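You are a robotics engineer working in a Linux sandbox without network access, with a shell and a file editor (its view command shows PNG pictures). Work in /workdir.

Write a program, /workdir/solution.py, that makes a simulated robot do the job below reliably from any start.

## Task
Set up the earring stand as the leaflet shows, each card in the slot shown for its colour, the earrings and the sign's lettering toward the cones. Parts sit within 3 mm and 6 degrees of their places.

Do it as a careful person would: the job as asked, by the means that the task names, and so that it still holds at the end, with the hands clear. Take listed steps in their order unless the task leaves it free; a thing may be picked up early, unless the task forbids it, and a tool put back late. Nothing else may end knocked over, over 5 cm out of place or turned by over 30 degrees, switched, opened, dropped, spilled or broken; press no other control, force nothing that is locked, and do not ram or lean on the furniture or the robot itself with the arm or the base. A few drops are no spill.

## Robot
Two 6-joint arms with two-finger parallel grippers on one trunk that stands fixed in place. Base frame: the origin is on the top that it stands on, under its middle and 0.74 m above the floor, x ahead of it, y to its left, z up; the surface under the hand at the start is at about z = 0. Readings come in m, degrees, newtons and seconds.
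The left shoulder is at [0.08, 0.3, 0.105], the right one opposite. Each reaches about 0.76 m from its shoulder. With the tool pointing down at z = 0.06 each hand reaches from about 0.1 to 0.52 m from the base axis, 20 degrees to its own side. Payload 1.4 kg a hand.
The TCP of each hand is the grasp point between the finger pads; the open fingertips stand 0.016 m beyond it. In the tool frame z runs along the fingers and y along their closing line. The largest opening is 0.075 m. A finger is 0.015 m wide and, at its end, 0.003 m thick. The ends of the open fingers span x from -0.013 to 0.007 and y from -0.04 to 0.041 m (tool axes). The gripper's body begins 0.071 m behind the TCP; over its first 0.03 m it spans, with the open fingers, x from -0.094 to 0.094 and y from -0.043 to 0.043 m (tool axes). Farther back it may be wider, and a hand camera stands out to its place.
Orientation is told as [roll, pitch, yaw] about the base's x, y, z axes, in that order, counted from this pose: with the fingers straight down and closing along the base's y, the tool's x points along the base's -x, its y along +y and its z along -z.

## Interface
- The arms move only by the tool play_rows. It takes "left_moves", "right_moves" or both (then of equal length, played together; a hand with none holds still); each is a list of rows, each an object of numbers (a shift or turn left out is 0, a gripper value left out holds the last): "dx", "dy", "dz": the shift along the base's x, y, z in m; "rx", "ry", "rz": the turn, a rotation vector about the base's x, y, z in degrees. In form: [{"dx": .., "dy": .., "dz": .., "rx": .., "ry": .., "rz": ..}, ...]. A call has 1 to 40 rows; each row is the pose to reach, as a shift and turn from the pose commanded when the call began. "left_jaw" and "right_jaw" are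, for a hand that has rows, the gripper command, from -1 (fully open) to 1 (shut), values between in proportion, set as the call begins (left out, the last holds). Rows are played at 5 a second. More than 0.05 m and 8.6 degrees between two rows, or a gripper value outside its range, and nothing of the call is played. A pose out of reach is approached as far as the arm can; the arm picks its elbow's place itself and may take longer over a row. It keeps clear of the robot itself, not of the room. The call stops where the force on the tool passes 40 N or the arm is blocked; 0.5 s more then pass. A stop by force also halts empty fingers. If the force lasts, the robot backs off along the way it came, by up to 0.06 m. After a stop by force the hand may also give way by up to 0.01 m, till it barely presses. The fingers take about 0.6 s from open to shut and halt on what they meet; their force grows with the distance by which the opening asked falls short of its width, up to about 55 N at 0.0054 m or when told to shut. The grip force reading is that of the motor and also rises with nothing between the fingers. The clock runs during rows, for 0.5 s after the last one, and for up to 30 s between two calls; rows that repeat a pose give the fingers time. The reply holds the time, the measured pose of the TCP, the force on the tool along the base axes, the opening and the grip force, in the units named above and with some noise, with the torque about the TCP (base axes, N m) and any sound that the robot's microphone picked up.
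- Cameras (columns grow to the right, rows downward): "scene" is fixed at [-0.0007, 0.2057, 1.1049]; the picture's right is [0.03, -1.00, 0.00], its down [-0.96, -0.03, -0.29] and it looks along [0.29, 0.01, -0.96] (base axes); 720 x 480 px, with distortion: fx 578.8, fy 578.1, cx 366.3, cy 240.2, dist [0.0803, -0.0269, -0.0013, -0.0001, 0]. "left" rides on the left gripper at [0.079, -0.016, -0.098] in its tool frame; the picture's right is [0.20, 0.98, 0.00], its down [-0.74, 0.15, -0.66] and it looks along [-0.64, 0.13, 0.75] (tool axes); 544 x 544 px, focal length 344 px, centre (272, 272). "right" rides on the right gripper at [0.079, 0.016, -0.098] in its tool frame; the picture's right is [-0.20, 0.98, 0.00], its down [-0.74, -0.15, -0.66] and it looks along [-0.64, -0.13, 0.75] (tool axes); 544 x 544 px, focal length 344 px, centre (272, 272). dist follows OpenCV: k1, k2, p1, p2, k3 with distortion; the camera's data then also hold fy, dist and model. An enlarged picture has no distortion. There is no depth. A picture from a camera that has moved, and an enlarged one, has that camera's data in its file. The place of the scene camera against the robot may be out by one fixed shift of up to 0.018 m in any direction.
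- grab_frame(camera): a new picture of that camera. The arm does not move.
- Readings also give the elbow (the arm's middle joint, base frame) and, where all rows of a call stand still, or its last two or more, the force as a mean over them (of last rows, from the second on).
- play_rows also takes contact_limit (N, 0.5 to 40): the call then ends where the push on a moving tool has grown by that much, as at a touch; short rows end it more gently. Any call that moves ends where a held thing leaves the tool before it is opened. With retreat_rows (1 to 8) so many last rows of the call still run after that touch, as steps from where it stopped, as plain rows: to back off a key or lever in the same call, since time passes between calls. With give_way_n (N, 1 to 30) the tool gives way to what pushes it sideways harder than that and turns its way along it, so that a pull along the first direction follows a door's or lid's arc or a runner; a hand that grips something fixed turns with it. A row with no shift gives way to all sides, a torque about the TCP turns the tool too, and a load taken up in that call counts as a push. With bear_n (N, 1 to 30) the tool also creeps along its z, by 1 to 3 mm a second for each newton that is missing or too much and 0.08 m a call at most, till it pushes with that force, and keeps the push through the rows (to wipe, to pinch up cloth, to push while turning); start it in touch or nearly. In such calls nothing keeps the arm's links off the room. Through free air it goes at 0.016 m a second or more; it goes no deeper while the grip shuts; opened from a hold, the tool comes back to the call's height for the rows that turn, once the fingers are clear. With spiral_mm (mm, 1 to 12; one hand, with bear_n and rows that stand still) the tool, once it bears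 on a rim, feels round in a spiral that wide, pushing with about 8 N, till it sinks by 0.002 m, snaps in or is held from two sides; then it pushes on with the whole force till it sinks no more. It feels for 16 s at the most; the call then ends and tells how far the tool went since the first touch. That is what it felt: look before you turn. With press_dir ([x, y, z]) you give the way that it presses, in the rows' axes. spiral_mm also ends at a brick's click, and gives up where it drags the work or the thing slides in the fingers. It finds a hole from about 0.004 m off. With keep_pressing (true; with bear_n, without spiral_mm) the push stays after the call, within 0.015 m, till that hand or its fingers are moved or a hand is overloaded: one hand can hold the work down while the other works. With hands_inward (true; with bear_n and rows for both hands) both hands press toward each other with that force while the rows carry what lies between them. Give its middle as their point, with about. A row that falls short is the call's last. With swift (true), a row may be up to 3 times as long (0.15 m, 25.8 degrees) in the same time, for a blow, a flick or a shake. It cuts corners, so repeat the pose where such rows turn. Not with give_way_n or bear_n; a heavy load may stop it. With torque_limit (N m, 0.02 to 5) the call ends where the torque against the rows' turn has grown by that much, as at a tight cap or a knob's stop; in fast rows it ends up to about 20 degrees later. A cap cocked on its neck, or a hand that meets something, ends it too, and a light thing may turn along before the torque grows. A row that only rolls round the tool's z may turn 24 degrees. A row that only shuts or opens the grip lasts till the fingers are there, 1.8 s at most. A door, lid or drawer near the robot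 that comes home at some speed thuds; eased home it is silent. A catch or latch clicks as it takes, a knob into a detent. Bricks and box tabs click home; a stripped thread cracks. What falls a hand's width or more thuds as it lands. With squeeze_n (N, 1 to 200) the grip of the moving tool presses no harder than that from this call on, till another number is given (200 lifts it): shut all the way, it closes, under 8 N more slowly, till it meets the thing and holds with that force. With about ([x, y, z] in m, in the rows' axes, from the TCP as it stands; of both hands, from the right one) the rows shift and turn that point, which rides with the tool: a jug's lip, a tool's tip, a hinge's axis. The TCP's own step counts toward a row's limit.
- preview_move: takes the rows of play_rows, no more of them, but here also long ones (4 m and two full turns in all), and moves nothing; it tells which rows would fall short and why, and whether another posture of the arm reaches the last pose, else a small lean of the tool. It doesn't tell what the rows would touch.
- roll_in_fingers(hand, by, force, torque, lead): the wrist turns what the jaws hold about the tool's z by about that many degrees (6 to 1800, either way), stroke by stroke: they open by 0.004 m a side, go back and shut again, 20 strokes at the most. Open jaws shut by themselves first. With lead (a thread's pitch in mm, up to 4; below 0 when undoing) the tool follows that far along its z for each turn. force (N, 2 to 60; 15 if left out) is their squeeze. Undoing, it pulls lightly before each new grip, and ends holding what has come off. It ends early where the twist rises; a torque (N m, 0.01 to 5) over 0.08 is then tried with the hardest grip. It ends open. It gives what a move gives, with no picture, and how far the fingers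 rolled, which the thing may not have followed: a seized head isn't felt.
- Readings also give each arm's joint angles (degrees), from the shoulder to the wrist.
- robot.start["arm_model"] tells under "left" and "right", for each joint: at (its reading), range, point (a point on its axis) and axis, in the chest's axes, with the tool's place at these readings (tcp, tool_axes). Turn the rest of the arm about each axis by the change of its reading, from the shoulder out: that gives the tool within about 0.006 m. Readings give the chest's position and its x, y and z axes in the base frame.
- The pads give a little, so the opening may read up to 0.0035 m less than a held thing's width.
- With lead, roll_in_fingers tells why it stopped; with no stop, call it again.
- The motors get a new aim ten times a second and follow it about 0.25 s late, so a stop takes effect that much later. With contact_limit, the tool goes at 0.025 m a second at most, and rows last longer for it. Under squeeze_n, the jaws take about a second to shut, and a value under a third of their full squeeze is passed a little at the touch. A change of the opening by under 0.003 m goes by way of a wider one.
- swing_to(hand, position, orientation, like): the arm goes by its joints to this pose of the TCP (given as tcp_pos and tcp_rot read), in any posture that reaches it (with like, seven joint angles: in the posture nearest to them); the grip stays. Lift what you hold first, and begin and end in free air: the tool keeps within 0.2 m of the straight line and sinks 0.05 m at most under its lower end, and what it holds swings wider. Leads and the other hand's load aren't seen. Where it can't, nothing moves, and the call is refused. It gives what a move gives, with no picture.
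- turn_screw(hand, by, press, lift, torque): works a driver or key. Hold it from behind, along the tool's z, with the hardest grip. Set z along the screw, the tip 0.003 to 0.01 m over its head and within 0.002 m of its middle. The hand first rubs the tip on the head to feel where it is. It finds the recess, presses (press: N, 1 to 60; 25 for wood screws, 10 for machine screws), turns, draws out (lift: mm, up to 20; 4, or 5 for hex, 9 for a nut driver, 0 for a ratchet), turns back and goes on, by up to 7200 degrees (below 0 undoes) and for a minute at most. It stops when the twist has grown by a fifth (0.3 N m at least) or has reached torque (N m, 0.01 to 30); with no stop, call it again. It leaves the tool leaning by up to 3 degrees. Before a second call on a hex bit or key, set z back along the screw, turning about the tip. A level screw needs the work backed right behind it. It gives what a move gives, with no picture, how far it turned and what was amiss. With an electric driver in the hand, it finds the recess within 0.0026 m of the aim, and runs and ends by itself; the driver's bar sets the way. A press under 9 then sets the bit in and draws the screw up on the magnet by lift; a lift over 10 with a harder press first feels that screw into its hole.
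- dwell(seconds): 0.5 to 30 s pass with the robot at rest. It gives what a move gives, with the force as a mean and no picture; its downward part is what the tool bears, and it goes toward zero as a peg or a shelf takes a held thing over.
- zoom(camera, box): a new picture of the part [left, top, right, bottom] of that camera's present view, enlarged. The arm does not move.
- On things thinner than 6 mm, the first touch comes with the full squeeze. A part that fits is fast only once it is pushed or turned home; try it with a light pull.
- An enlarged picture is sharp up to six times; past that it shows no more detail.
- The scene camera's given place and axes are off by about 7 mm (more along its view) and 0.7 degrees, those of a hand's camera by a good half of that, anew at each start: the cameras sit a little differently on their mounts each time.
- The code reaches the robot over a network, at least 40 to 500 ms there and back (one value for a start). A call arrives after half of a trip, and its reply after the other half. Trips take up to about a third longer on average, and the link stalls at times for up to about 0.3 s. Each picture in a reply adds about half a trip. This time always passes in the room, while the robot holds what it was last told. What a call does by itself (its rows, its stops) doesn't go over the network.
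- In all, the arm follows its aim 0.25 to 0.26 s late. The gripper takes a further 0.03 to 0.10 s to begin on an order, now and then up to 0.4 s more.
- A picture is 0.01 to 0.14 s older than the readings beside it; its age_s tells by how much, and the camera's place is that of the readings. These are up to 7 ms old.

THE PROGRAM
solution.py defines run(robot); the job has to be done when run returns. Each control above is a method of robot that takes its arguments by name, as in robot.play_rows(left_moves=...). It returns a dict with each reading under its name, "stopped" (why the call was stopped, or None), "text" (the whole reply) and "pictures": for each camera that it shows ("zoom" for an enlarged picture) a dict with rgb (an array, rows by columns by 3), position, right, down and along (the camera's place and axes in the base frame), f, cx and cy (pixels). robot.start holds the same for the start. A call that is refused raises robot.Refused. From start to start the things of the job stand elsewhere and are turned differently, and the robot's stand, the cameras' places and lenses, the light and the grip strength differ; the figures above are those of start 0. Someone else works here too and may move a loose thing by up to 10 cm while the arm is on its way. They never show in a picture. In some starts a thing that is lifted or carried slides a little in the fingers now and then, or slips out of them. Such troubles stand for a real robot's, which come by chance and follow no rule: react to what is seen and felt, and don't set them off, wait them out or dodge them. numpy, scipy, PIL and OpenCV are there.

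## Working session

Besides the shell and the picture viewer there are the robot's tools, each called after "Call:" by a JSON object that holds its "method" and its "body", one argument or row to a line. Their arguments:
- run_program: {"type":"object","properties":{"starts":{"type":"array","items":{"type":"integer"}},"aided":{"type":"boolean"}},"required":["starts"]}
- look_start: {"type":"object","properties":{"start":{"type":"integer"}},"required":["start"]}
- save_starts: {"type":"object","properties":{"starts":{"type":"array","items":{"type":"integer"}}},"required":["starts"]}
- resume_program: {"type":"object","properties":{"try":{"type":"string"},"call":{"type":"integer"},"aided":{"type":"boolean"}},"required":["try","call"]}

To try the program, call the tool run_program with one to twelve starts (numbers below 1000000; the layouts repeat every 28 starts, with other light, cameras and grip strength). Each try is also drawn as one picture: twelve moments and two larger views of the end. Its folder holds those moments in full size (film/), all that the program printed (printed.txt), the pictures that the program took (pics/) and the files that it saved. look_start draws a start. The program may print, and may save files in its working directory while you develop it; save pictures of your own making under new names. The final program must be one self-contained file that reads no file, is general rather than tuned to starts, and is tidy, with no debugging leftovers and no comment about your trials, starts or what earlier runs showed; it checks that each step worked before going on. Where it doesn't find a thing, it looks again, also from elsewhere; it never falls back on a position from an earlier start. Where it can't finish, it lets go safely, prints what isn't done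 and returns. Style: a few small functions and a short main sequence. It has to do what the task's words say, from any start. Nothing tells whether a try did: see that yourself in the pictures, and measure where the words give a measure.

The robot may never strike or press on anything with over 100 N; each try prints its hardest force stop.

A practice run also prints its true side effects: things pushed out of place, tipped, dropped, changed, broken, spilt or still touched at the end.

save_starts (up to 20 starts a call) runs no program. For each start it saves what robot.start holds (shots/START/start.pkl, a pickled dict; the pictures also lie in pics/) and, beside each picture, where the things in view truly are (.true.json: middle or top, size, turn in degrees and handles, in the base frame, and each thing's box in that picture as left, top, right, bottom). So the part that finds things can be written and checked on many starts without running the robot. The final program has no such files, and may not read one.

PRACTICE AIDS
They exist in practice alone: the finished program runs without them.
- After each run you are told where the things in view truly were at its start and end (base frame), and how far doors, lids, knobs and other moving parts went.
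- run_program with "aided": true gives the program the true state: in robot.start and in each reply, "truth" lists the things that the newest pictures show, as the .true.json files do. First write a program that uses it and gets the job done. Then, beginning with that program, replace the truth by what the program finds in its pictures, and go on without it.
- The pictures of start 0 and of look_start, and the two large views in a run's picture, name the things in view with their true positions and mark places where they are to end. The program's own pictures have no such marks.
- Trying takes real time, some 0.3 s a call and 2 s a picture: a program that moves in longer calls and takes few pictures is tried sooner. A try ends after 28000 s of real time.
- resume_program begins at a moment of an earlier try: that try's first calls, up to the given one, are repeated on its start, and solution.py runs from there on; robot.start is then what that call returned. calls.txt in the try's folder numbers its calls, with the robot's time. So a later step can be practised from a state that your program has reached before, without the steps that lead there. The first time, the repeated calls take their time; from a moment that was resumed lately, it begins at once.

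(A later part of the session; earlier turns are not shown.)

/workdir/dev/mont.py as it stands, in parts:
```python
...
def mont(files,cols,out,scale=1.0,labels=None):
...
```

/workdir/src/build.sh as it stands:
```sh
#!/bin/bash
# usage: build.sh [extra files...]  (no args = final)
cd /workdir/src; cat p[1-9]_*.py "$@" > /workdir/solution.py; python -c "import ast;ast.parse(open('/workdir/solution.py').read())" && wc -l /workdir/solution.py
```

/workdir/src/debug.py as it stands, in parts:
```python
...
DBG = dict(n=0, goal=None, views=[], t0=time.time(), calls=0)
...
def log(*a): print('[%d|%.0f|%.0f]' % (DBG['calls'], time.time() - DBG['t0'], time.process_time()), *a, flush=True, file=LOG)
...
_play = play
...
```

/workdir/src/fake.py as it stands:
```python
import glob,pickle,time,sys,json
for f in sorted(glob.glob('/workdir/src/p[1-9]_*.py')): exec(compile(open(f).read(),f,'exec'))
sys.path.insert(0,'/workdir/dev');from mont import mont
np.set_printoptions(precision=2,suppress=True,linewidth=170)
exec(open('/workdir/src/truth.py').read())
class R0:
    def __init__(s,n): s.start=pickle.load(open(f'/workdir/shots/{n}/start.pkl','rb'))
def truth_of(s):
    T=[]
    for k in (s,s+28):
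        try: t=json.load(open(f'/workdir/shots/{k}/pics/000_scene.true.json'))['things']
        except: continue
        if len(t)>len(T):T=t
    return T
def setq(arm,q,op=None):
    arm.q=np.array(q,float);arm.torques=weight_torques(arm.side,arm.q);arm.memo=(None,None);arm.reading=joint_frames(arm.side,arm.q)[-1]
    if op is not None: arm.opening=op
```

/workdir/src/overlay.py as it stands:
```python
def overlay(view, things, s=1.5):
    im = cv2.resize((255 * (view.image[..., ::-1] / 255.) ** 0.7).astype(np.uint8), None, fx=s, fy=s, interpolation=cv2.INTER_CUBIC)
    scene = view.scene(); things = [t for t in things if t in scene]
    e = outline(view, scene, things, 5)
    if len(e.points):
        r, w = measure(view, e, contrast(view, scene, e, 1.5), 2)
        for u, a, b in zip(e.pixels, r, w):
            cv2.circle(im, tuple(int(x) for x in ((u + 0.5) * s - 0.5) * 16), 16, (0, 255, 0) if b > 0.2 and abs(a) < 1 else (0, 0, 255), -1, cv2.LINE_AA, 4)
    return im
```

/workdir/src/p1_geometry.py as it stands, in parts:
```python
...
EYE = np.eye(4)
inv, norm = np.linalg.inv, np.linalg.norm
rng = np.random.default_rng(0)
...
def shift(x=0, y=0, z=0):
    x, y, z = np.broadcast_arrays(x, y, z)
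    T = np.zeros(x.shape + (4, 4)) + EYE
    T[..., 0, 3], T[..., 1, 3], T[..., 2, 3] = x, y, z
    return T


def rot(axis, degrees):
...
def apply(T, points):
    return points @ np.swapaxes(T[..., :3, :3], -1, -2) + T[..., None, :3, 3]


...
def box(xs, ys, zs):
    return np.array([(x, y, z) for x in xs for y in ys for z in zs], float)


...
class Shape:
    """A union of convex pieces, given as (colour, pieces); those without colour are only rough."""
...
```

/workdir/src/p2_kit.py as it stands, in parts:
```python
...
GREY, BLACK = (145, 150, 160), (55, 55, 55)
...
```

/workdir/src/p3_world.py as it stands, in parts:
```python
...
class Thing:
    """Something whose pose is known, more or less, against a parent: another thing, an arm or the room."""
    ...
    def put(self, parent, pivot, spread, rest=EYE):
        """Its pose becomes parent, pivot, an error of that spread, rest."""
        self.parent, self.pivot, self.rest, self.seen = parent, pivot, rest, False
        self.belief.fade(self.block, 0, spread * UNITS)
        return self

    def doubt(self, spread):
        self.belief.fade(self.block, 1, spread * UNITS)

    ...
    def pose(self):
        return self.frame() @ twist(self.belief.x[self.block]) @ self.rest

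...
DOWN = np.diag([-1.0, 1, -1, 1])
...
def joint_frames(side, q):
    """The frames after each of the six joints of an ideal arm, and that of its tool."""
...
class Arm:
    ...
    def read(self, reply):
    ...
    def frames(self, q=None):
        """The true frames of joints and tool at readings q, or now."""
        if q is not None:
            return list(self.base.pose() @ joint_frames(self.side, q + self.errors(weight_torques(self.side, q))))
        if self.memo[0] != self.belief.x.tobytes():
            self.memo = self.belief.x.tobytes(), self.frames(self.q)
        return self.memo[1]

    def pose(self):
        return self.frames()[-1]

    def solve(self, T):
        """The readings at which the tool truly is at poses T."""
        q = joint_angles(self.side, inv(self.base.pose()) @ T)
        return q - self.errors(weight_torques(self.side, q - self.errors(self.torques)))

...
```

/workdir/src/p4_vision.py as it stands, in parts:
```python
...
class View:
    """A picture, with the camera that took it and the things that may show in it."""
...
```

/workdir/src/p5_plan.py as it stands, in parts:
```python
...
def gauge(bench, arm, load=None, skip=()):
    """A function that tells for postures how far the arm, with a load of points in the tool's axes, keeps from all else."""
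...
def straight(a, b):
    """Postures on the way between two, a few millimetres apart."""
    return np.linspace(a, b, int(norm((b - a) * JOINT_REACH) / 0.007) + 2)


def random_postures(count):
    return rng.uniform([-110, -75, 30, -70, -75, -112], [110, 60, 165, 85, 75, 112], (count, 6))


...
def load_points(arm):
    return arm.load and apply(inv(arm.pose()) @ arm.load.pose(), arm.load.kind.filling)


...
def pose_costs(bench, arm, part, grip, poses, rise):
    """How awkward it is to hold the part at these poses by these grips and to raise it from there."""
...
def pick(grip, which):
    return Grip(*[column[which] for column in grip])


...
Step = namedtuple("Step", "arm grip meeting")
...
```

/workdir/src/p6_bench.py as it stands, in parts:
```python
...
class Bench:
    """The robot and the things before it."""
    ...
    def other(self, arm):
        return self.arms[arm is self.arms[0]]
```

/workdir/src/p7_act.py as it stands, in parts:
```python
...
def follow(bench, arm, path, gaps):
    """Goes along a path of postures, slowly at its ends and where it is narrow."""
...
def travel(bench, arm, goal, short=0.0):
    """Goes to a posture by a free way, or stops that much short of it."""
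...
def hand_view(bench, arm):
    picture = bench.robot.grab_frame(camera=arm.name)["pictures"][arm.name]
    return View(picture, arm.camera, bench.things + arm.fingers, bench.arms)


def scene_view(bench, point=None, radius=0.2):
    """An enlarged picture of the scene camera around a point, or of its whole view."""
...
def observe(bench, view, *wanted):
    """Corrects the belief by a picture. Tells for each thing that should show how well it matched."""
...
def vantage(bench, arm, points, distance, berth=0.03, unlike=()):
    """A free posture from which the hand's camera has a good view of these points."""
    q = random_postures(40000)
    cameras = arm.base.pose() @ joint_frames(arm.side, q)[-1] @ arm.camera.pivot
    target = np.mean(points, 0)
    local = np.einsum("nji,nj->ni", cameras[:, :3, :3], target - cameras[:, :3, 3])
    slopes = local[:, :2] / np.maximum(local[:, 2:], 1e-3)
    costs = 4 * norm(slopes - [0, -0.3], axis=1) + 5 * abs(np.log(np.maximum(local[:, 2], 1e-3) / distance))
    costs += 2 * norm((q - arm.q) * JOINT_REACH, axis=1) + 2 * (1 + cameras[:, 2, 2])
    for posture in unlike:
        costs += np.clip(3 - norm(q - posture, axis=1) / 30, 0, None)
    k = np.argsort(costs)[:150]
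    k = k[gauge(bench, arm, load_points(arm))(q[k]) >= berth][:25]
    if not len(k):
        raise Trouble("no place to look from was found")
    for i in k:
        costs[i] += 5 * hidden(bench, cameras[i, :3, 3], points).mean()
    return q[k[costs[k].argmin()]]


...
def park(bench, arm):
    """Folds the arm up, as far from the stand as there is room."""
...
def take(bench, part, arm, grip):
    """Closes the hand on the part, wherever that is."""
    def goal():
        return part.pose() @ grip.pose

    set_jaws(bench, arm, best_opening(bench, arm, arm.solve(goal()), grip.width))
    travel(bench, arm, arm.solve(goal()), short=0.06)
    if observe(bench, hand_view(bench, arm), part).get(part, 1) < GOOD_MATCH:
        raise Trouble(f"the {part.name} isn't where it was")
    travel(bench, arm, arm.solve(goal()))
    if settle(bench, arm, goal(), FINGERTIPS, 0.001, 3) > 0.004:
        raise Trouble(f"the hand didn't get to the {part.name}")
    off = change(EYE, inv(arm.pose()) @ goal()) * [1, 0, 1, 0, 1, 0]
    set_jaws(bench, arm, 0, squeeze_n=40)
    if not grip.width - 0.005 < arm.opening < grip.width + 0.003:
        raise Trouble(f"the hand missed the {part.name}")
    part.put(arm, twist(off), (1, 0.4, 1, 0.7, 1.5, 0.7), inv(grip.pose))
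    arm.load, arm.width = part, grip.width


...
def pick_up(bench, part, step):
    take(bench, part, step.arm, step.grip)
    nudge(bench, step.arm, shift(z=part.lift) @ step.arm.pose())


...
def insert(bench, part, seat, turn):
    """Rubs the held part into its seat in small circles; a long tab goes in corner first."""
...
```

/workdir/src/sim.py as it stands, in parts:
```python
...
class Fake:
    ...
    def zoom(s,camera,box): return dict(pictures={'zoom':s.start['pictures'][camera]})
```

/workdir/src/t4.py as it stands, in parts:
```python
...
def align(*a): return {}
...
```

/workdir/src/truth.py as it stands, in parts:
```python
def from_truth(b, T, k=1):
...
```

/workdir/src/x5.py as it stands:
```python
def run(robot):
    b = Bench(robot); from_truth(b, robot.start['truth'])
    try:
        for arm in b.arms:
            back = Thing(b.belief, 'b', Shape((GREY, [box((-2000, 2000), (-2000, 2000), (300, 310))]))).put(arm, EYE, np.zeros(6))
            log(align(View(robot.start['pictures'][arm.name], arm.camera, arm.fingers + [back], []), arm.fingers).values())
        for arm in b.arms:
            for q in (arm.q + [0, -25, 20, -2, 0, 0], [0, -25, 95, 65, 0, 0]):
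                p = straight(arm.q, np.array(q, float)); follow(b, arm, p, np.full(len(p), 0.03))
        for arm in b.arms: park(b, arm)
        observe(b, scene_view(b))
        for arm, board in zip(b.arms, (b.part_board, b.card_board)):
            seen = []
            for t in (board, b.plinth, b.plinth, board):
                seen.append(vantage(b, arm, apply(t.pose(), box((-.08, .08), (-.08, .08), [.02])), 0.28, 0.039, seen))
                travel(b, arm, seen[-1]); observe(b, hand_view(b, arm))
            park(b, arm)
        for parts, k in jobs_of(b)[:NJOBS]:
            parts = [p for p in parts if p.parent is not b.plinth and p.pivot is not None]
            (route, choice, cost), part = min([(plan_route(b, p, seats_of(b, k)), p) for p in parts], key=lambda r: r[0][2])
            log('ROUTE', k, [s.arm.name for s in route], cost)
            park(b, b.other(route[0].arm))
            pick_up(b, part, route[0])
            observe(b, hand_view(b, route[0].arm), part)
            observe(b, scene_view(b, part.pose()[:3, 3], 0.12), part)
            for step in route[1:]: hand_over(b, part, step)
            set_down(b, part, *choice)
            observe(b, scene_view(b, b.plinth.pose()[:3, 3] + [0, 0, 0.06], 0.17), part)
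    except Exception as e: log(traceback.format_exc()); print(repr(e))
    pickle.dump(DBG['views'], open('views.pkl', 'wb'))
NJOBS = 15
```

```bash
cd /workdir/runs; for s in 9 0; do echo == $s; grep -A45 INSERT 010_start$s/log.txt | cut -c1-170 | grep -v ' ov' ; done; echo == 21; grep -A12 TAKE 010_start21/log.txt | cut -c1-170
```

```text
== 9
[36|162|24] INSERT side
[37|170|25]      l 18 follow lag [-0.1  1.3 -1.4] F [-1.7, 2.2, -1.6] op 5.4 50 rel [-11.3  14.9  43.1  -1.2  -2.5   3.3]  
[39|175|26]      l 3 follow lag [-0.3  0.6  0.4] F [-0.4, 0.8, -0.9] op 5.4 51 rel [-0.4 -0.4 23.6 -0.3  0.   0.1]  
[42|185|28]      l 4 nudge lag [-0.8  1.8 -4. ] F [0.2, -0.3, -0.5] op 5.4 51 rel [-0.7  1.9 21.8  4.4  0.4 -0.3]  
[43|187|28]      l 1 nudge lag [-1.2  1.9 -5.1] F [-0.6, 0.7, -1.2] op 5.4 50 rel [-0.1  2.4 24.9  5.2  0.2  0.1]  
[44|192|28]      l 24 go lag [-2.6  0.3  1.6] F [-0.6, 1.3, 0.2] op 5.4 50 rel [ 2.9 -1.9 16.7  0.8 -0.9 -0.2]  
[45|194|28]      l 2 insert lag [-1.8  1.  -0.5] F [-0.4, 1.3, -0.8] op 5.4 50 rel [ 2.3 -1.3 24.9  0.7 -0.7 -0.1]  
[46|196|28]      l 3 nudge lag [-0.8  1.1 -5. ] F [1.0, -1.0, -0.6] op 5.4 51 rel [-1.1  4.2 21.5  4.4  0.4  0.2]  
[47|198|28]      l 1 nudge lag [-0.6  1.3 -4.7] F [1.1, -1.1, -0.1] op 5.4 50 rel [-0.3  2.9 26.1  5.1  0.1  0. ]  
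[48|204|28]      l 24 go lag [-3.   0.4  1.7] F [-1.1, 0.9, -0.4] op 5.4 50 rel [ 2.3 -3.  16.1  0.4 -0.6 -0.3]  
[49|206|28]      l 2 insert lag [-1.4  0.5 -1.6] F [0.5, -0.4, -0.4] op 5.4 51 rel [ 2.1 -1.6 24.1  0.3 -0.5 -0.2]  
[50|208|28]      l 3 nudge lag [-0.3  1.4 -2.9] F [0.6, -2.8, -0.3] op 5.4 50 rel [-1.8  4.4 24.9  4.8  0.4  0. ]  
[51|210|28]      l 1 nudge lag [-0.9  1.2 -3.7] F [-0.1, -0.9, 0.5] op 5.4 51 rel [ 0.1  2.1 24.9  4.9  0.2 -0. ]  
[52|218|28]      l 24 go lag [0.9 0.4 2. ] F [-1.1, 1.4, 0.3] op 5.4 50 rel [ 2.   1.4 15.9  1.1 -0.9 -0.2]  
[53|220|28]      l 2 insert lag [-0.   1.9 -1. ] F [0.0, 1.2, -1.3] op 5.4 51 rel [ 0.6  0.3 24.   0.8 -0.5 -0.2]  
[56|231|30]      l 3 nudge lag [ 0.1  1.7 -4.6] F [0.9, -1.6, 0.0] op 5.4 50 rel [-0.6  3.4 21.9  4.   0.   0.2]  
[57|233|30]      l 1 nudge lag [-0.4  1.1 -4.5] F [0.6, -3.2, 1.3] op 5.4 50 rel [ 0.8  2.4 26.2  5.3  0.  -0.2]  
[58|244|30]      l 24 go lag [-2.1 -0.2  2. ] F [-0.2, -2.0, 2.4] op 5.4 50 rel [ 2.2 -2.4 16.1  0.3 -0.5  0.2]  
[59|247|30]      l 2 insert lag [-1.6 -0.9 -1.7] F [-0.1, 0.3, -1.5] op 5.4 50 rel [ 3.  -2.1 23.9  0.1 -0.4  0.1]  
[60|249|30]      l 3 nudge lag [-0.7  1.7 -3. ] F [-0.5, 2.0, -1.3] op 5.4 51 rel [-3.6  4.4 25.1  4.9  0.4  0.1]  
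[61|251|30]      l 1 nudge lag [-0.1  1.8 -2. ] F [0.0, -0.5, 0.1] op 5.4 50 rel [ 0.1  3.4 27.1  5.2 -0.1  0. ]  
[62|260|30]      l 24 go lag [2.5 0.6 0.3] F [0.1, 0.4, 0.2] op 5.4 51 rel [ 1.5  2.1 12.7  1.1  0.1  0.1]  
[63|263|30]      l 3 insert lag [ 0.1  1.5 -2.4] F [0.8, 0.9, -0.4] op 5.4 50 rel [ 0.9 -0.7 22.2  0.4  0.2  0. ]  
[64|265|30]      l 3 nudge lag [-0.5  0.9 -4. ] F [1.0, 0.1, -1.4] op 5.4 50 rel [ 0.1  2.8 24.   4.4  0.1 -0.1]  
[65|267|30]      l 1 nudge lag [-0.9  1.5 -3.9] F [0.4, 0.0, 0.2] op 5.4 51 rel [-0.8  2.3 25.9  5.  -0.   0.3]  
[66|276|30]      l 24 go lag [1.  0.9 1.8] F [-1.7, 3.3, -0.4] op 5.4 50 rel [ 1.8  1.3 16.   1.  -0.8 -0.2]  
[67|279|30]      l 2 insert lag [-0.6  0.6 -1.2] F [-0.3, 2.9, -1.0] op 5.4 51 rel [ 1.7  0.4 23.7  0.6 -0.4 -0.2]  
[70|290|32]      l 3 nudge lag [-0.4  1.6 -3.4] F [1.7, -3.7, -0.1] op 5.4 50 rel [-1.1  2.8 23.5  4.3 -0.   0.1]  
[71|291|32]      l 1 nudge lag [ 0.1  1.3 -3.1] F [0.6, -0.8, -0.3] op 5.4 51 rel [ 0.5  3.3 26.4  5.2  0.1 -0.1]  
[72|302|32]      l 24 go lag [1.1 0.5 2.6] F [-0.9, 0.4, 0.2] op 5.4 50 rel [ 1.8  0.6 16.   1.2 -0.8 -0.2]  
[73|306|32]      l 2 insert lag [ 0.3  1.1 -0.2] F [-0.6, 0.5, -1.5] op 5.4 50 rel [ 1.3 -0.5 24.5  0.7 -0.3 -0.2]  
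[74|308|32]      l 3 nudge lag [-1.   1.7 -3.6] F [1.9, -2.1, 0.4] op 5.4 50 rel [-1.6  2.  22.1  4.   0.2  0.4]  
[75|310|32]      l 1 nudge lag [-0.5  1.4 -4.5] F [0.7, -1.6, -0.7] op 5.4 51 rel [ 0.2  3.2 24.9  5.  -0.1  0.1]  
[76|323|32]      l 24 go lag [-2.8  0.4  1.7] F [-0.8, 1.4, -0.4] op 5.4 50 rel [ 2.5 -2.9 16.2  0.6 -0.4 -0.5]  
[77|326|32]      l 2 insert lag [-1.4  0.8 -0. ] F [-0.2, 0.0, -0.1] op 5.4 50 rel [ 2.1 -1.6 25.7  0.7 -0.5 -0.4]  
[78|329|32]      l 3 nudge lag [-0.6  0.9 -4.7] F [0.0, -0.3, 0.3] op 5.4 50 rel [-1.2  4.1 20.6  4.1  1.   0. ]  
[79|331|32]      l 1 nudge lag [-0.8  0.7 -3.7] F [-0.1, 0.1, -1.6] op 5.4 50 rel [ 0.3  2.5 27.1  5.2 -0.1 -0. ]  
[80|344|32]      l 24 go lag [ 0.7 -0.   1.8] F [-0.2, 0.2, 0.3] op 5.4 51 rel [ 1.5  1.1 15.9  1.3 -0.7  0.2]  
[81|347|32]      l 2 insert lag [ 0.2  1.1 -1.2] F [0.2, -0.1, -1.0] op 5.4 51 rel [ 0.4  0.3 23.5  0.9 -0.4  0.2]  
== 0
[35|157|24] INSERT side
[36|168|25]      l 24 follow lag [-1.8 -0.9 -2.5] F [1.8, 0.5, 0.3] op 5.4 33 rel [ 2.9 -4.2 37.7 -1.2 -0.7  0.2]  
[38|173|25]      l 3 follow lag [-2.3 -0.8 -1.5] F [0.4, -0.5, 0.5] op 5.4 32 rel [ 1.3 -3.4 21.2 -0.9 -0.4  0.3]  
[41|180|27]      l 4 nudge lag [-1.7 -1.3 -2. ] F [0.6, -0.3, 0.3] op 5.4 33 rel [ 0.5  3.4 25.3  5.1  0.2 -0.2]  
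[42|182|27]      l 1 nudge lag [-1.7 -0.6 -2.2] F [-1.4, 0.4, -1.6] op 5.4 33 rel [-0.7  2.9 25.7  5.2  0.  -0.1]  
[43|190|27]      l 24 go lag [-0.5 -0.6 -1.3] F [-0.8, -0.1, -1.0] op 5.4 33 rel [-1.2  2.8 12.   0.9 -0.  -0.1]  
[44|191|27]      l 3 insert lag [-0.  -0.9  0.2] F [0.3, -0.2, 0.0] op 5.4 33 rel [-0.6  2.1  5.1  0.6 -0.  -0.1]  
[45|194|27]      l 3 insert lag [ 0.9 -0.6  4.1] F [-1.2, 0.3, 4.0] op 5.4 33 rel [-0.8  3.5  2.5  1.   0.  -0.1]  
[46|196|27]      l 5 insert lag [-2.3 -1.7 -4.1] F [0.4, -0.5, -1.3] op 5.4 34 rel [ 0.2  0.1 22.5  0.2 -0.1  0.1]  
[47|197|27]      l 3 nudge lag [-2.6 -0.6 -3. ] F [0.5, -0.2, -0.8] op 5.4 33 rel [-0.3  1.2 25.3  4.5  0.3  0.2]  
[48|198|27]      l 1 nudge lag [-1.9 -0.2 -1.9] F [0.6, -0.8, 0.6] op 5.4 33 rel [-0.   3.7 27.   5.2 -0.4 -0. ]  
[49|207|27]      l 24 go lag [ 0.3 -0.6  0.2] F [-0.9, -0.7, -0.6] op 5.4 33 rel [-0.7  4.1 13.3  1.2 -0.  -0.2]  
[50|210|27]      l 2 insert lag [-2.2 -1.6 -3.8] F [-0.6, 0.1, -1.0] op 5.4 33 rel [ 1.   0.4 21.   0.2 -0.4 -0.3]  
[51|211|27]      l 3 nudge lag [-2.2 -1.1 -2.9] F [-0.4, -0.4, -2.1] op 5.4 33 rel [-0.4  1.4 25.5  4.5  0.7  0.1]  
[52|212|27]      l 1 nudge lag [-2.8 -0.7 -2.6] F [0.8, -0.2, 0.2] op 5.4 33 rel [-0.2  2.2 26.1  5.1 -0.1  0.1]  
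[53|221|27]      l 24 go lag [-0.4 -1.  -1.5] F [-0.8, 0.6, -0.7] op 5.4 33 rel [-0.7  4.2 12.4  1.  -0.1 -0.2]  
[54|224|27]      l 3 insert lag [-0.5 -0.7  0.6] F [0.8, -0.8, 0.9] op 5.4 33 rel [-0.4  3.   6.1  0.8 -0.1 -0.3]  
[55|226|27]      l 3 insert lag [ 0.2 -1.   3.6] F [-0.2, 0.9, 3.6] op 5.4 34 rel [-0.5  3.7  2.1  0.8 -0.1 -0.3]  
[56|229|27]      l 5 insert lag [-2.2 -1.6 -4.2] F [-0.5, -0.3, -1.1] op 5.4 33 rel [-0.1  1.5 22.7  0.2 -0.1 -0.2]  
[59|239|28]      l 3 nudge lag [-1.8  0.1 -2.4] F [-0.2, 0.0, 0.0] op 5.4 33 rel [-1.3  2.2 26.6  4.7  0.1  0.3]  
[60|240|28]      l 1 nudge lag [-2.4 -0.2 -2.7] F [-0.1, -0.2, -0.5] op 5.4 33 rel [ 0.4  2.2 25.5  5.2 -0.1 -0. ]  
[61|252|28]      l 24 go lag [-1.  -1.4 -1. ] F [-0.7, -0.2, -1.6] op 5.4 33 rel [ 0.1  3.3 12.8  1.   0.2 -0.1]  
[62|254|28]      l 2 insert lag [-2.7 -1.  -3.5] F [-1.3, -1.4, -2.8] op 5.4 34 rel [-0.3  0.7 21.7  0.3  0.2  0.2]  
[63|256|28]      l 3 nudge lag [-1.6 -1.4 -2.4] F [0.0, 0.3, -0.7] op 5.4 33 rel [ 1.3  3.  25.9  4.7 -0.2 -0.2]  
[64|257|28]      l 1 nudge lag [-1.6 -0.9 -2.8] F [0.3, -0.3, -0.3] op 5.4 33 rel [-0.3  2.5 25.3  4.9 -0.   0. ]  
[65|267|28]      l 24 go lag [-0.2 -1.6 -0.8] F [-0.2, -0.7, -1.4] op 5.4 33 rel [-0.2  3.2 13.   1.  -0.  -0.1]  
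[66|268|28]      l 2 insert lag [-2.1 -0.9 -3.3] F [0.3, -0.7, -1.8] op 5.4 34 rel [-0.1  0.5 21.9  0.3 -0.2 -0. ]  
[67|271|28]      l 3 nudge lag [-1.4 -0.3 -2.8] F [-0.1, 1.0, -0.1] op 5.4 33 rel [-1.1  2.3 25.3  4.6  0.5  0.2]  
[68|272|28]      l 1 nudge lag [-1.7 -0.3 -2.3] F [0.4, 1.0, 0.7] op 5.4 33 rel [ 0.2  2.8 26.3  5.3 -0.1 -0.1]  
[69|282|29]      l 24 go lag [-0.4 -0.5 -1.9] F [-0.3, -0.6, -1.6] op 5.4 34 rel [-0.8  2.9 11.4  0.9  0.1 -0.1]  
[70|285|29]      l 3 insert lag [-0.5 -0.9  1.2] F [0.2, -0.4, 0.6] op 5.4 33 rel [-0.   2.2  6.5  0.9  0.  -0.2]  
[71|287|29]      l 3 insert lag [ 0.4 -0.5  3.7] F [0.5, -0.2, 2.3] op 5.4 33 rel [-0.6  3.4  2.   1.1  0.1 -0.1]  
[72|289|29]      l 5 insert lag [-1.9 -1.  -3.7] F [-0.1, -1.4, -1.1] op 5.4 33 rel [-0.1  0.8 22.5  0.4 -0.1 -0. ]  
[75|299|30]      l 3 nudge lag [-2.4 -0.4 -3.1] F [0.3, 0.6, 0.1] op 5.4 33 rel [-0.5  1.  25.3  4.4  0.1  0.2]  
[76|301|30]      l 1 nudge lag [-2.6 -0.4 -2.3] F [0.4, -0.6, -0.2] op 5.4 33 rel [ 0.3  2.5 26.6  5.  -0.1 -0.1]  
[77|312|30]      l 24 go lag [-0.3 -1.7 -1.5] F [-1.0, 0.5, -1.3] op 5.4 33 rel [ 0.4  4.2 11.8  1.1  0.  -0.4]  
[78|316|30]      l 3 insert lag [-0.3 -1.6  0.7] F [-0.2, 0.4, 0.7] op 5.4 33 rel [ 0.5  3.3  6.   0.8  0.  -0.3]  
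[79|319|30]      l 3 insert lag [ 0.  -0.8  3.6] F [-1.9, -0.6, 1.5] op 5.4 33 rel [-0.1  3.8  1.9  0.9  0.  -0.3]  
[80|322|30]      l 5 insert lag [-2.3 -1.4 -3.9] F [-0.5, -0.1, -1.1] op 5.4 33 rel [ 0.   1.2 22.4  0.3  0.  -0.1]  
== 21
[30|142|21] TAKE side right at [ 0. -6. 76.] z [ 0.   1.  -0.3] x [-0.  -0.3 -1. ]
[31|144|21]      r 1 set_jaws lag [ 0.1  0.8 -0.2] F [-0.2, -0.3, -0.3] op 32.0 0   
[32|152|21]      r 32 follow lag [ 1.1 -1.7  0.9] F [-1.4, -1.6, -0.5] op 32.0 0   
[33|155|22]   ov10 right side92 *side78 sign93 
[34|159|22]      r 7 follow lag [ 0.9 -2.8  0.3] F [-0.8, -0.9, 0.7] op 32.0 0   
[35|160|23]      r 1 nudge lag [ 1.2 -0.5  2.7] F [2.8, 2.3, 0.2] op 32.0 0   
[36|161|23]      r 1 nudge lag [ 0.3 -0.3 -1.9] F [-1.0, -1.7, -0.4] op 32.0 0   
[37|162|23]      r 1 nudge lag [-0.2  0.1 -4.2] F [1.7, 3.5, 0.3] op 32.0 0   
[37|162|23] Traceback (most recent call last):
  File "solution.py", line 1340, in run
    pick_up(b, part, route[0])
    ~~~~~~~^^^^^^^^^^^^^^^^^^^
  File "solution.py", line 1148, in pick_up
```

```bash
cd /workdir/src; cat > xcommon.py <<'EOF'

def opening_moves(b, robot):
    for arm in b.arms:
        back = Thing(b.belief, 'b', Shape((GREY, [box((-2000, 2000), (-2000, 2000), (300, 310))]))).put(arm, EYE, np.zeros(6))
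        align(View(robot.start['pictures'][arm.name], arm.camera, arm.fingers + [back], []), arm.fingers)
    for arm in b.arms:
        for q in (arm.q + [0, -25, 20, -2, 0, 0], [0, -25, 95, 65, 0, 0]):
            p = straight(arm.q, np.array(q, float)); follow(b, arm, p, np.full(len(p), 0.03))
    for arm in b.arms: park(b, arm)
    observe(b, scene_view(b))
    for arm, board in zip(b.arms, (b.part_board, b.card_board)):
        seen = []
        for t in (board, b.plinth, b.plinth, board):
            seen.append(vantage(b, arm, apply(t.pose(), box((-.08, .08), (-.08, .08), [.02])), 0.28, 0.039, seen))
            travel(b, arm, seen[-1]); observe(b, hand_view(b, arm))
        park(b, arm)
EOF
cat > x6.py <<'EOF'

def friction(b, arm):
    out = []
    q0 = arm.solve(shift(0.40, 0.22 * arm.side, 0.20) @ rot('z', -20 * arm.side) @ rot('y', -25) @ DOWN)
    q0 = vantage(b, arm, b.plinth.pose()[None, :3, 3], 0.25, 0.039); travel(b, arm, q0)
    def go(tag, qs):
        _play(b, arm, list(joint_frames(arm.side, np.array(qs))[-1])); out.append((tag, np.array(qs), arm.q.copy()))
    for i in list(range(1, 17)) + list(range(15, -5, -1)): go('ramp', [q0 + 0.1 * i])
    for i in range(10): go('step', [q0 + (-1) ** i * 0.6 + rng.normal(size=6) * .1])
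    for i in range(8): go('slow', np.linspace(out[-1][1][-1], q0 + (-1) ** i * 0.8 + rng.normal(size=6) * .1, 6)[1:])
    for tag, n, w, a in (('dg2', 7, np.pi, 1.5), ('dg4', 11, np.pi / 2, 1.0), ('dg3', 9, 2.1, 1.2)):
        for i in range(8):
            q = q0 + rng.normal(size=6) * .4; k = np.arange(n)[:, None]
            go(tag, q + a * (1 - k / (n - 1)) * np.cos(w * k) * rng.choice([-1, 1], 6))
    pickle.dump(out, open('fric.pkl', 'wb'))
def run(robot):
    b = Bench(robot); from_truth(b, robot.start['truth'])
    try:
        opening_moves(b, robot)
        key = int(round(b.plinth.pivot[0, 3] * 1000))
        parts = {294: b.sides, 305: b.rails, 247: [b.cards['white']], 282: b.cones[1:]}.get(key, [b.sign]); part = parts[-1]
        best = None
        for arm in b.arms:
            g = part.kind.grips; c = pose_costs(b, arm, part, g, part.pose(), part.lift) + g.cost + 2 * (1 + (part.pose() @ g.pose)[:, 2, 2])
            if best is None or c.min() < best[0]: best = c.min(), Step(arm, pick(g, c.argmin()), None)
        arm = best[1].arm; eye = b.other(arm)
        friction(b, arm)
        pick_up(b, part, best[1]); observe(b, hand_view(b, arm), part)
        travel(b, eye, vantage(b, eye, np.array([[0.3, 0.03 * arm.side, 0.27]]), 0.2, 0.039))
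        C = eye.camera.pose(); hold = inv(arm.pose()) @ part.pose(); mid = part.kind.mates.mean(0) * .5 + part.shape.middle * .5
        q = np.vstack([(lambda q: q[norm(apply(joint_frames(arm.side, q)[-1], apply(hold, mid[None]))[:, 0] - [.3, 0, .27], axis=1) < .2])(random_postures(100000)) for _ in range(6)])
        P = inv(C) @ arm.frames(q)[-1] @ hold; m = apply(P, mid[None])[:, 0]; dist = 0.07 + 0.6 * (part.shape.high - part.shape.low).max() + .05
        look = -np.einsum('nji,nj->ni', P[:, :3, :3], m / norm(m, axis=1, keepdims=True))
        for d in ((0, -1, 0), (1, 0, 0), (0, 0, -1), (0, 1, -.3), (-1, 0, -.4), (.5, -.5, -.7), (-.4, .5, -.7), (.3, -.5, .8)):
            c = 4 * norm(look - np.array(d) / norm(d), axis=1) + 4 * abs(np.log(m[:, 2].clip(.01) / dist)) + 3 * norm(m[:, :2] / m[:, 2:].clip(.01) - [0, -.35], axis=1)
            k = np.argsort(c)[:300]; k = k[gauge(b, arm, load_points(arm))(q[k]) > .025]
            log('LOOK', d, c[k[0]], look[k[0]]); travel(b, arm, q[k[0]])
            part.doubt(np.array([.5, .5, .5, .3, .3, .3])); observe(b, hand_view(b, eye), part)
            if d[2] == 0: observe(b, scene_view(b, part.pose()[:3, 3], dist * .6), part)
            pic = robot.zoom(camera=eye.name, box=[122, 0, 422, 300])['pictures']['zoom']
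            observe(b, View(pic, eye.camera, b.things + eye.fingers + arm.fingers, b.arms), part)
    except Exception as e: log(traceback.format_exc()); print(repr(e))
    pickle.dump(DBG['views'], open('views.pkl', 'wb'))
EOF
sed -i 's/FINGERTIPS, 0.001, 3) > 0.004/FINGERTIPS, 0.0015, 4) > 0.006/' p7_act.py
./build.sh overlay.py truth.py debug.py xcommon.py x6.py
```

```text
1375 /workdir/solution.py
```

Call:
{"method": "run_program", "body": {
  "starts": [9,0,21,2],
  "aided": true
}}

```text
start 9: the program ran to its end; ended at 170 s after 91 calls; force stops 0; side effects: none; picture: runs/011_start9/film.png
truly, at the start (base frame, m): slate plinth middle [0.294, 0.043, 0.018], turned -92.0 degrees; stepped side middle [0.447, 0.43, 0.112], turned 0.0 degrees; slotted rail middle [0.309, 0.355, 0.022], turned -90.0 degrees; ring cone middle [0.155, -0.084, 0.027], turned 11.0 degrees; stepped side middle [0.447, 0.286, 0.112], turned 0.0 degrees; slotted rail middle [0.192, 0.347, 0.019], turned 79.0 degrees; ring cone middle [0.461, -0.146, 0.036], turned 123.0 degrees; red display card middle [0.408, -0.288, 0.044], turned -90.0 degrees; white display card middle [0.328, -0.344, 0.044], turned -90.0 degrees; green display card middle [0.408, -0.176, 0.044], turned -90.0 degrees; pink display card middle [0.328, -0.232, 0.044], turned -90.0 degrees; yellow display card middle [0.328, -0.288, 0.044], turned -90.0 degrees; blue display card middle [0.408, -0.344, 0.044], turned -90.0 degrees; orange display card middle [0.328, -0.176, 0.044], turned -90.0 degrees; black display card middle [0.408, -0.232, 0.044], turned -90.0 degrees; earring sign middle [0.377, 0.355, 0.033], turned -90.0 degrees
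truly, at the end (base frame, m): slate plinth middle [0.294, 0.043, 0.018], turned -92.0 degrees; stepped side middle [0.447, 0.43, 0.112], turned 0.0 degrees; slotted rail middle [0.309, 0.355, 0.022], turned -90.0 degrees; ring cone middle [0.155, -0.084, 0.027], turned 11.0 degrees; stepped side middle [0.447, 0.286, 0.112], turned 0.0 degrees; slotted rail middle [0.192, 0.347, 0.019], turned 79.0 degrees; ring cone middle [0.461, -0.146, 0.036], turned 123.0 degrees; red display card middle [0.408, -0.288, 0.044], turned -90.0 degrees; white display card middle [0.328, -0.344, 0.044], turned -90.0 degrees; green display card middle [0.408, -0.176, 0.044], turned -90.0 degrees; pink display card middle [0.328, -0.232, 0.044], turned -90.0 degrees; yellow display card middle [0.328, -0.288, 0.044], turned -90.0 degrees; blue display card middle [0.408, -0.344, 0.044], turned -90.0 degrees; orange display card middle [0.328, -0.176, 0.044], turned -90.0 degrees; black display card middle [0.408, -0.232, 0.044], turned -90.0 degrees; earring sign middle [0.377, 0.355, 0.033], turned -90.0 degrees
Trouble('a move was refused: row 2 steps farther than a row can; nothing moved')

start 0: the program ran to its end; ended at 309 s after 145 calls; force stops 0; side effects: show rail1 is still touched; picture: runs/011_start0/film.png
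truly, at the start (base frame, m): slate plinth middle [0.305, 0.239, 0.018], turned -94.0 degrees; stepped side middle [0.454, 0.626, 0.112], turned 0.0 degrees; slotted rail middle [0.116, 0.53, 0.013], turned -80.0 degrees; ring cone middle [0.363, -0.127, 0.036], turned -8.0 degrees; stepped side middle [0.455, 0.482, 0.112], turned 0.0 degrees; slotted rail middle [0.308, 0.551, 0.022], turned 110.0 degrees; ring cone middle [0.409, -0.238, 0.027], turned -119.0 degrees; red display card middle [0.408, -0.088, 0.044], turned -90.0 degrees; white display card middle [0.328, -0.144, 0.044], turned -90.0 degrees; green display card middle [0.408, 0.024, 0.044], turned -90.0 degrees; pink display card middle [0.328, -0.032, 0.044], turned -90.0 degrees; yellow display card middle [0.328, -0.088, 0.044], turned -90.0 degrees; blue display card middle [0.408, -0.144, 0.044], turned -90.0 degrees; orange display card middle [0.328, 0.024, 0.044], turned -90.0 degrees; black display card middle [0.408, -0.032, 0.044], turned -90.0 degrees; earring sign middle [0.385, 0.551, 0.033], turned -90.0 degrees
truly, at the end (base frame, m): slate plinth middle [0.305, 0.239, 0.018], turned -94.0 degrees; stepped side middle [0.454, 0.626, 0.112], turned 0.0 degrees; slotted rail middle [0.116, 0.53, 0.013], turned -80.0 degrees; ring cone middle [0.363, -0.127, 0.036], turned -8.0 degrees; stepped side middle [0.455, 0.482, 0.112], turned 0.0 degrees; slotted rail middle [0.315, 0.064, 0.183], turned 12.0 degrees; ring cone middle [0.409, -0.238, 0.027], turned -119.0 degrees; red display card middle [0.408, -0.088, 0.044], turned -90.0 degrees; white display card middle [0.328, -0.144, 0.044], turned -90.0 degrees; green display card middle [0.408, 0.024, 0.044], turned -90.0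 degrees; pink display card middle [0.328, -0.032, 0.044], turned -90.0 degrees; yellow display card middle [0.328, -0.088, 0.044], turned -90.0 degrees; blue display card middle [0.408, -0.144, 0.044], turned -90.0 degrees; orange display card middle [0.328, 0.024, 0.044], turned -90.0 degrees; black display card middle [0.408, -0.032, 0.044], turned -90.0 degrees; earring sign middle [0.385, 0.551, 0.033], turned -90.0 degrees

start 21: the program ran to its end; ended at 321 s after 148 calls; force stops 0; side effects: show white is still touched; picture: runs/011_start21/film.png
truly, at the start (base frame, m): slate plinth middle [0.247, 0.05, 0.018], turned 21.0 degrees; stepped side middle [0.447, 0.43, 0.112], turned 0.0 degrees; slotted rail middle [0.309, 0.355, 0.022], turned -90.0 degrees; ring cone middle [0.29, -0.205, 0.036], turned 134.0 degrees; stepped side middle [0.447, 0.286, 0.112], turned 0.0 degrees; slotted rail middle [0.211, 0.426, 0.022], turned -75.0 degrees; ring cone middle [0.273, -0.276, 0.036], turned -77.0 degrees; red display card middle [0.408, -0.288, 0.044], turned -90.0 degrees; white display card middle [0.328, -0.344, 0.044], turned -90.0 degrees; green display card middle [0.408, -0.176, 0.044], turned -90.0 degrees; pink display card middle [0.328, -0.232, 0.044], turned -90.0 degrees; yellow display card middle [0.328, -0.288, 0.044], turned -90.0 degrees; blue display card middle [0.408, -0.344, 0.044], turned -90.0 degrees; orange display card middle [0.328, -0.176, 0.044], turned -90.0 degrees; black display card middle [0.408, -0.232, 0.044], turned -90.0 degrees; earring sign middle [0.377, 0.355, 0.033], turned -90.0 degrees
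truly, at the end (base frame, m): slate plinth middle [0.247, 0.05, 0.018], turned 21.0 degrees; stepped side middle [0.447, 0.43, 0.112], turned 0.0 degrees; slotted rail middle [0.309, 0.355, 0.022], turned -90.0 degrees; ring cone middle [0.289, -0.205, 0.036], turned 134.0 degrees; stepped side middle [0.447, 0.286, 0.112], turned 0.0 degrees; slotted rail middle [0.211, 0.426, 0.022], turned -75.0 degrees; ring cone middle [0.273, -0.276, 0.036], turned -77.0 degrees; red display card middle [0.408, -0.288, 0.044], turned -90.0 degrees; white display card middle [0.289, -0.016, 0.266], turned 96.0 degrees; green display card middle [0.408, -0.176, 0.044], turned -90.0 degrees; pink display card middle [0.328, -0.232, 0.044], turned -90.0 degrees; yellow display card middle [0.327, -0.288, 0.044], turned -90.0 degrees; blue display card middle [0.407, -0.344, 0.044], turned -90.0 degrees; orange display card middle [0.328, -0.176, 0.044], turned -90.0 degrees; black display card middle [0.408, -0.232, 0.044], turned -90.0 degrees; earring sign middle [0.377, 0.355, 0.033], turned -90.0 degrees

start 2: the program ran to its end; ended at 282 s after 149 calls; force stops 0; side effects: show cone1 is still touched; picture: runs/011_start2/film.png
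truly, at the start (base frame, m): slate plinth middle [0.282, 0.216, 0.018], turned 18.0 degrees; stepped side middle [0.452, 0.616, 0.112], turned -4.0 degrees; slotted rail middle [0.284, 0.581, 0.022], turned 84.0 degrees; ring cone middle [0.144, -0.158, 0.01], turned 54.0 degrees; stepped side middle [0.442, 0.472, 0.112], turned -4.0 degrees; slotted rail middle [0.242, 0.556, 0.022], turned -94.0 degrees; ring cone middle [0.134, -0.015, 0.027], turned 54.0 degrees; red display card middle [0.408, -0.088, 0.044], turned -90.0 degrees; white display card middle [0.328, -0.144, 0.044], turned -90.0 degrees; green display card middle [0.408, 0.024, 0.044], turned -90.0 degrees; pink display card middle [0.328, -0.032, 0.044], turned -90.0 degrees; yellow display card middle [0.328, -0.088, 0.044], turned -90.0 degrees; blue display card middle [0.408, -0.144, 0.044], turned -90.0 degrees; orange display card middle [0.328, 0.024, 0.044], turned -90.0 degrees; black display card middle [0.408, -0.032, 0.044], turned -90.0 degrees; earring sign middle [0.377, 0.546, 0.033], turned -94.0 degrees
truly, at the end (base frame, m): slate plinth middle [0.282, 0.216, 0.018], turned 18.0 degrees; stepped side middle [0.452, 0.616, 0.112], turned -4.0 degrees; slotted rail middle [0.284, 0.581, 0.022], turned 84.0 degrees; ring cone middle [0.144, -0.158, 0.01], turned 54.0 degrees; stepped side middle [0.442, 0.472, 0.112], turned -4.0 degrees; slotted rail middle [0.242, 0.556, 0.022], turned -94.0 degrees; ring cone middle [0.247, 0.016, 0.383], turned -154.0 degrees; red display card middle [0.408, -0.088, 0.044], turned -90.0 degrees; white display card middle [0.328, -0.144, 0.044], turned -90.0 degrees; green display card middle [0.408, 0.024, 0.044], turned -90.0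 degrees; pink display card middle [0.328, -0.032, 0.044], turned -90.0 degrees; yellow display card middle [0.328, -0.088, 0.044], turned -90.0 degrees; blue display card middle [0.408, -0.144, 0.044], turned -90.0 degrees; orange display card middle [0.328, 0.024, 0.044], turned -90.0 degrees; black display card middle [0.408, -0.032, 0.044], turned -90.0 degrees; earring sign middle [0.377, 0.546, 0.033], turned -94.0 degrees
```

```bash
cd /workdir/runs; cat > ../src/fr.py <<'EOF'
exec(open('/workdir/src/fake.py').read())
import matplotlib
EOF
python - <<'EOF'
import pickle,numpy as np
np.set_printoptions(precision=2,suppress=True,linewidth=200)
for s in (0,21,2):
    o=pickle.load(open(f'011_start{s}/fric.pkl','rb'));print('==',s,o[0][1][0].round())
    r=[(x[2]-o[0][1][0]+.1) for x in o if x[0]=='ramp']
    if s!=2:
        for j in (0,1,2,3,5): print(j,' '.join('%d'%round(v[j]*100) for v in r))
    for tag in ('step','slow','dg2','dg4','dg3'):
        L=np.array([x[2]-x[1][-1] for x in o if x[0]==tag])
        if tag in('step','slow'):
            sg=(-1.)**np.arange(len(L));m=L.mean(0);f=-((L-m)*sg[:,None]).mean(0);print(tag,'mid',m,'f',f,'sd',(L-m+f*sg[:,None]).std(0))
        else: print(tag,'mid',L.mean(0),'sd',L.std(0))
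EOF
```

```text
== 0 [ 46. -58. 154.  67. -49.  82.]
0 13 8 70 3 24 89 106 55 100 122 163 146 152 152 152 152 113 161 146 152 114 152 65 61 27 42 24 31 60 11 -23 -82 -23 -33 -1 -5
1 18 11 72 14 67 61 78 86 116 126 139 204 205 205 204 204 137 134 189 131 140 128 107 91 56 73 33 40 58 -6 4 -60 0 -4 6 -38
2 8 10 23 20 47 68 82 73 74 78 96 91 90 90 93 93 94 96 88 93 70 64 58 30 29 11 10 7 -17 -15 -23 -27 -57 -57 -72 -66
3 -14 -6 39 43 22 61 59 66 79 100 109 111 117 117 115 115 114 122 89 87 60 85 42 59 25 23 -10 -2 16 -21 -39 -82 -44 -71 -48 -88
5 -16 51 -42 89 71 -15 24 73 78 86 19 24 15 15 15 15 66 8 -43 -34 -29 -65 -18 -32 36 -55 -6 -58 -116 -40 -64 27 -133 -109 -192 -154
step mid [-0.24 -0.03 -0.46 -0.67 -0.51 -0.84] f [ 0.03  0.03  0.17 -0.04  0.32  0.17] sd [0.18 0.28 0.1  0.1  0.15 0.3 ]
slow mid [-0.04  0.09 -0.43 -0.46 -0.63 -1.16] f [-0.04  0.13  0.19 -0.02  0.27  0.09] sd [0.28 0.3  0.11 0.25 0.11 0.45]
dg2 mid [-0.37 -0.1  -0.47 -0.81 -0.4  -0.61] sd [0.35 0.18 0.13 0.25 0.16 0.39]
dg4 mid [-0.12 -0.13 -0.42 -0.56 -0.52 -0.89] sd [0.33 0.16 0.09 0.2  0.21 0.46]
dg3 mid [ 0.03  0.16 -0.38 -0.57 -0.59 -1.15] sd [0.14 0.2  0.08 0.11 0.13 0.32]
== 21 [  27.  -49.  156.   37.   27. -110.]
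0 2 41 20 87 85 72 56 107 107 130 122 132 96 154 141 150 137 174 129 154 142 124 100 85 67 49 41 37 42 42 19 -3 -15 -19 -44 -31
1 11 11 35 -7 37 82 104 96 106 103 120 105 146 150 187 170 222 145 181 109 120 103 119 82 100 38 75 47 50 15 -44 -18 -4 -25 -8 -18
2 14 22 11 45 46 51 59 69 80 102 101 114 120 130 137 159 155 149 134 130 124 126 120 107 88 82 66 66 40 46 32 21 6 -3 -17 -31
3 0 -12 23 25 26 38 47 46 76 62 112 97 99 97 111 94 104 94 104 88 100 76 68 52 43 55 45 33 51 49 16 16 7 -5 -3 -25
5 23 -5 44 -4 24 67 99 48 83 76 111 110 163 119 168 143 178 107 152 100 99 89 93 58 88 61 64 34 54 7 -23 -8 23 -14 -2 -66
step mid [ 0.01 -0.12 -0.13  0.24  0.04  0.1 ] f [0.08 0.25 0.21 0.08 0.2  0.04] sd [0.2  0.24 0.11 0.29 0.19 0.17]
slow mid [ 0.03  0.21 -0.12 -0.16 -0.04  0.03] f [ 0.04 -0.09  0.18  0.17  0.18  0.1 ] sd [0.2  0.24 0.08 0.23 0.07 0.22]
dg2 mid [ 0.04  0.12  0.08 -0.21 -0.03 -0.06] sd [0.25 0.37 0.15 0.19 0.22 0.29]
dg4 mid [-0.1   0.27 -0.09 -0.06  0.1   0.25] sd [0.26 0.18 0.06 0.19 0.2  0.24]
dg3 mid [-0.11  0.03  0.04 -0.08  0.06  0.08] sd [0.17 0.24 0.06 0.14 0.16 0.18]
== 2 [ 28. -41. 147.  66. -33. 109.]
step mid [-0.03 -3.22 -1.05 -5.53  0.65 -9.66] f [ 0.15  0.27  0.32 -0.22  0.15  0.08] sd [0.19 0.2  0.1  0.16 0.17 0.2 ]
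slow mid [-0.07 -3.39 -1.02 -5.51  0.7  -9.52] f [ 0.29  0.35  0.31 -0.18  0.08  0.04] sd [0.13 0.05 0.08 0.07 0.15 0.16]
dg2 mid [-0.01 -3.16 -1.09 -5.51  0.69 -9.55] sd [0.15 0.16 0.1  0.13 0.1  0.22]
dg4 mid [-0.11 -3.15 -1.08 -5.67  0.67 -9.52] sd [0.22 0.24 0.11 0.18 0.13 0.29]
dg3 mid [-0.15 -3.08 -1.14 -5.6   0.72 -9.54] sd [0.15 0.12 0.1  0.17 0.1  0.31]
```

```bash
cd /workdir/runs; grep -v ' ov' 011_start2/log.txt | sed -n 14,24p | cut -c1-150; grep ' ov' 011_start2/log.txt | tail -21 | cut -c1-100 | awk '{printf "%s %s %s| ", $2,$3,$NF}'; echo; cat > ../src/vw.py <<'EOF'
# usage: vw.py run cols scale n1 n2 ...  (raw views; prefix o for overlay)
import sys,pickle,cv2,numpy as np
sys.path.insert(0,'/workdir/dev');from mont import mont
run=sys.argv[1];V=None;ims=[]
for a in sys.argv[4:]:
    if ':' in a: run,a=a.split(':');V=None
    if a[0]=='o': im=cv2.imread(f'/workdir/runs/{run}/ov{int(a[1:]):03d}.jpg');im=cv2.resize(im,None,fx=1/1.5*float(sys.argv[3]),fy=1/1.5*float(sys.argv[3]),interpolation=cv2.INTER_AREA)
    else:
        V=V or {d['n']:d for d in pickle.load(open(f'/workdir/runs/{run}/views.pkl','rb'))}
        im=cv2.imdecode(V[int(a)]['png'],1)[...,::-1];im=(255*(im/255.)**.75).astype(np.uint8);im=cv2.resize(im,None,fx=float(sys.argv[3]),fy=float(sys.argv[3]),interpolation=cv2.INTER_AREA)
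    ims.append(np.ascontiguousarray(im))
mont(ims,int(sys.argv[2]),'/workdir/v/a.png',1,sys.argv[4:])
EOF
python ../src/vw.py 011_start2 4 0.7 14 17 19 21 23 25 27 29
```

```text
[19|85|12]      r 19 follow lag [-0.1  0.2 -1.2] F [1.3, -0.6, 0.3] op 74.8 0   
[21|92|14]      r 17 follow lag [-0.4 -1.4  0.4] F [-1.2, -1.3, -0.6] op 74.8 0   
[23|100|15]      r 21 follow lag [ 0.3 -1.2  0.6] F [0.2, 0.0, -0.1] op 74.8 0   
[24|102|15]      r 4 follow lag [ 0.2 -0.5  0.6] F [1.2, 0.7, -0.1] op 74.8 0   
[26|109|16]      r 13 follow lag [-0.6 -0.5  0.7] F [-0.3, -0.5, 0.4] op 74.8 0   
[28|118|17]      r 25 follow lag [-0.6 -0.4  0.7] F [-0.3, -0.8, 1.6] op 74.8 0   
[29|124|18]      l 22 follow lag [ 3.5 10.2 -0.4] F [0.5, 0.5, -0.1] op 75.1 0   
[29|241|18] TAKE cone left at [ 0.  0. 23.] z [ 0.  0. -1.] x [0. 1. 0.]
[30|242|18]      l 1 set_jaws lag [12.8  6.2 16.1] F [-0.3, 0.0, -0.1] op 53.8 0   
[31|251|19]      l 23 follow lag [12.3  6.5 15.6] F [-0.4, -0.2, -0.5] op 53.8 0   
[32|257|19]      l 13 follow lag [12.6  5.9 19. ] F [0.7, -0.3, -0.2] op 53.8 0   
ov9 right p| ov10 left *cone73| ov11 left *cone65| ov12 right blac9| ov13 scene pink84| ov14 right gree100| ov15 right oran7| ov16 scene gree67| ov17 right gree100| ov18 right oran| ov19 right gree100| ov20 right blac8| ov21 right gree1| ov22 right blac8| ov23 right gree1| ov24 right blac8| ov25 right gree1| ov26 right blac8| ov27 right gree1| ov28 right blac8| ov29 right gree1| 
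```

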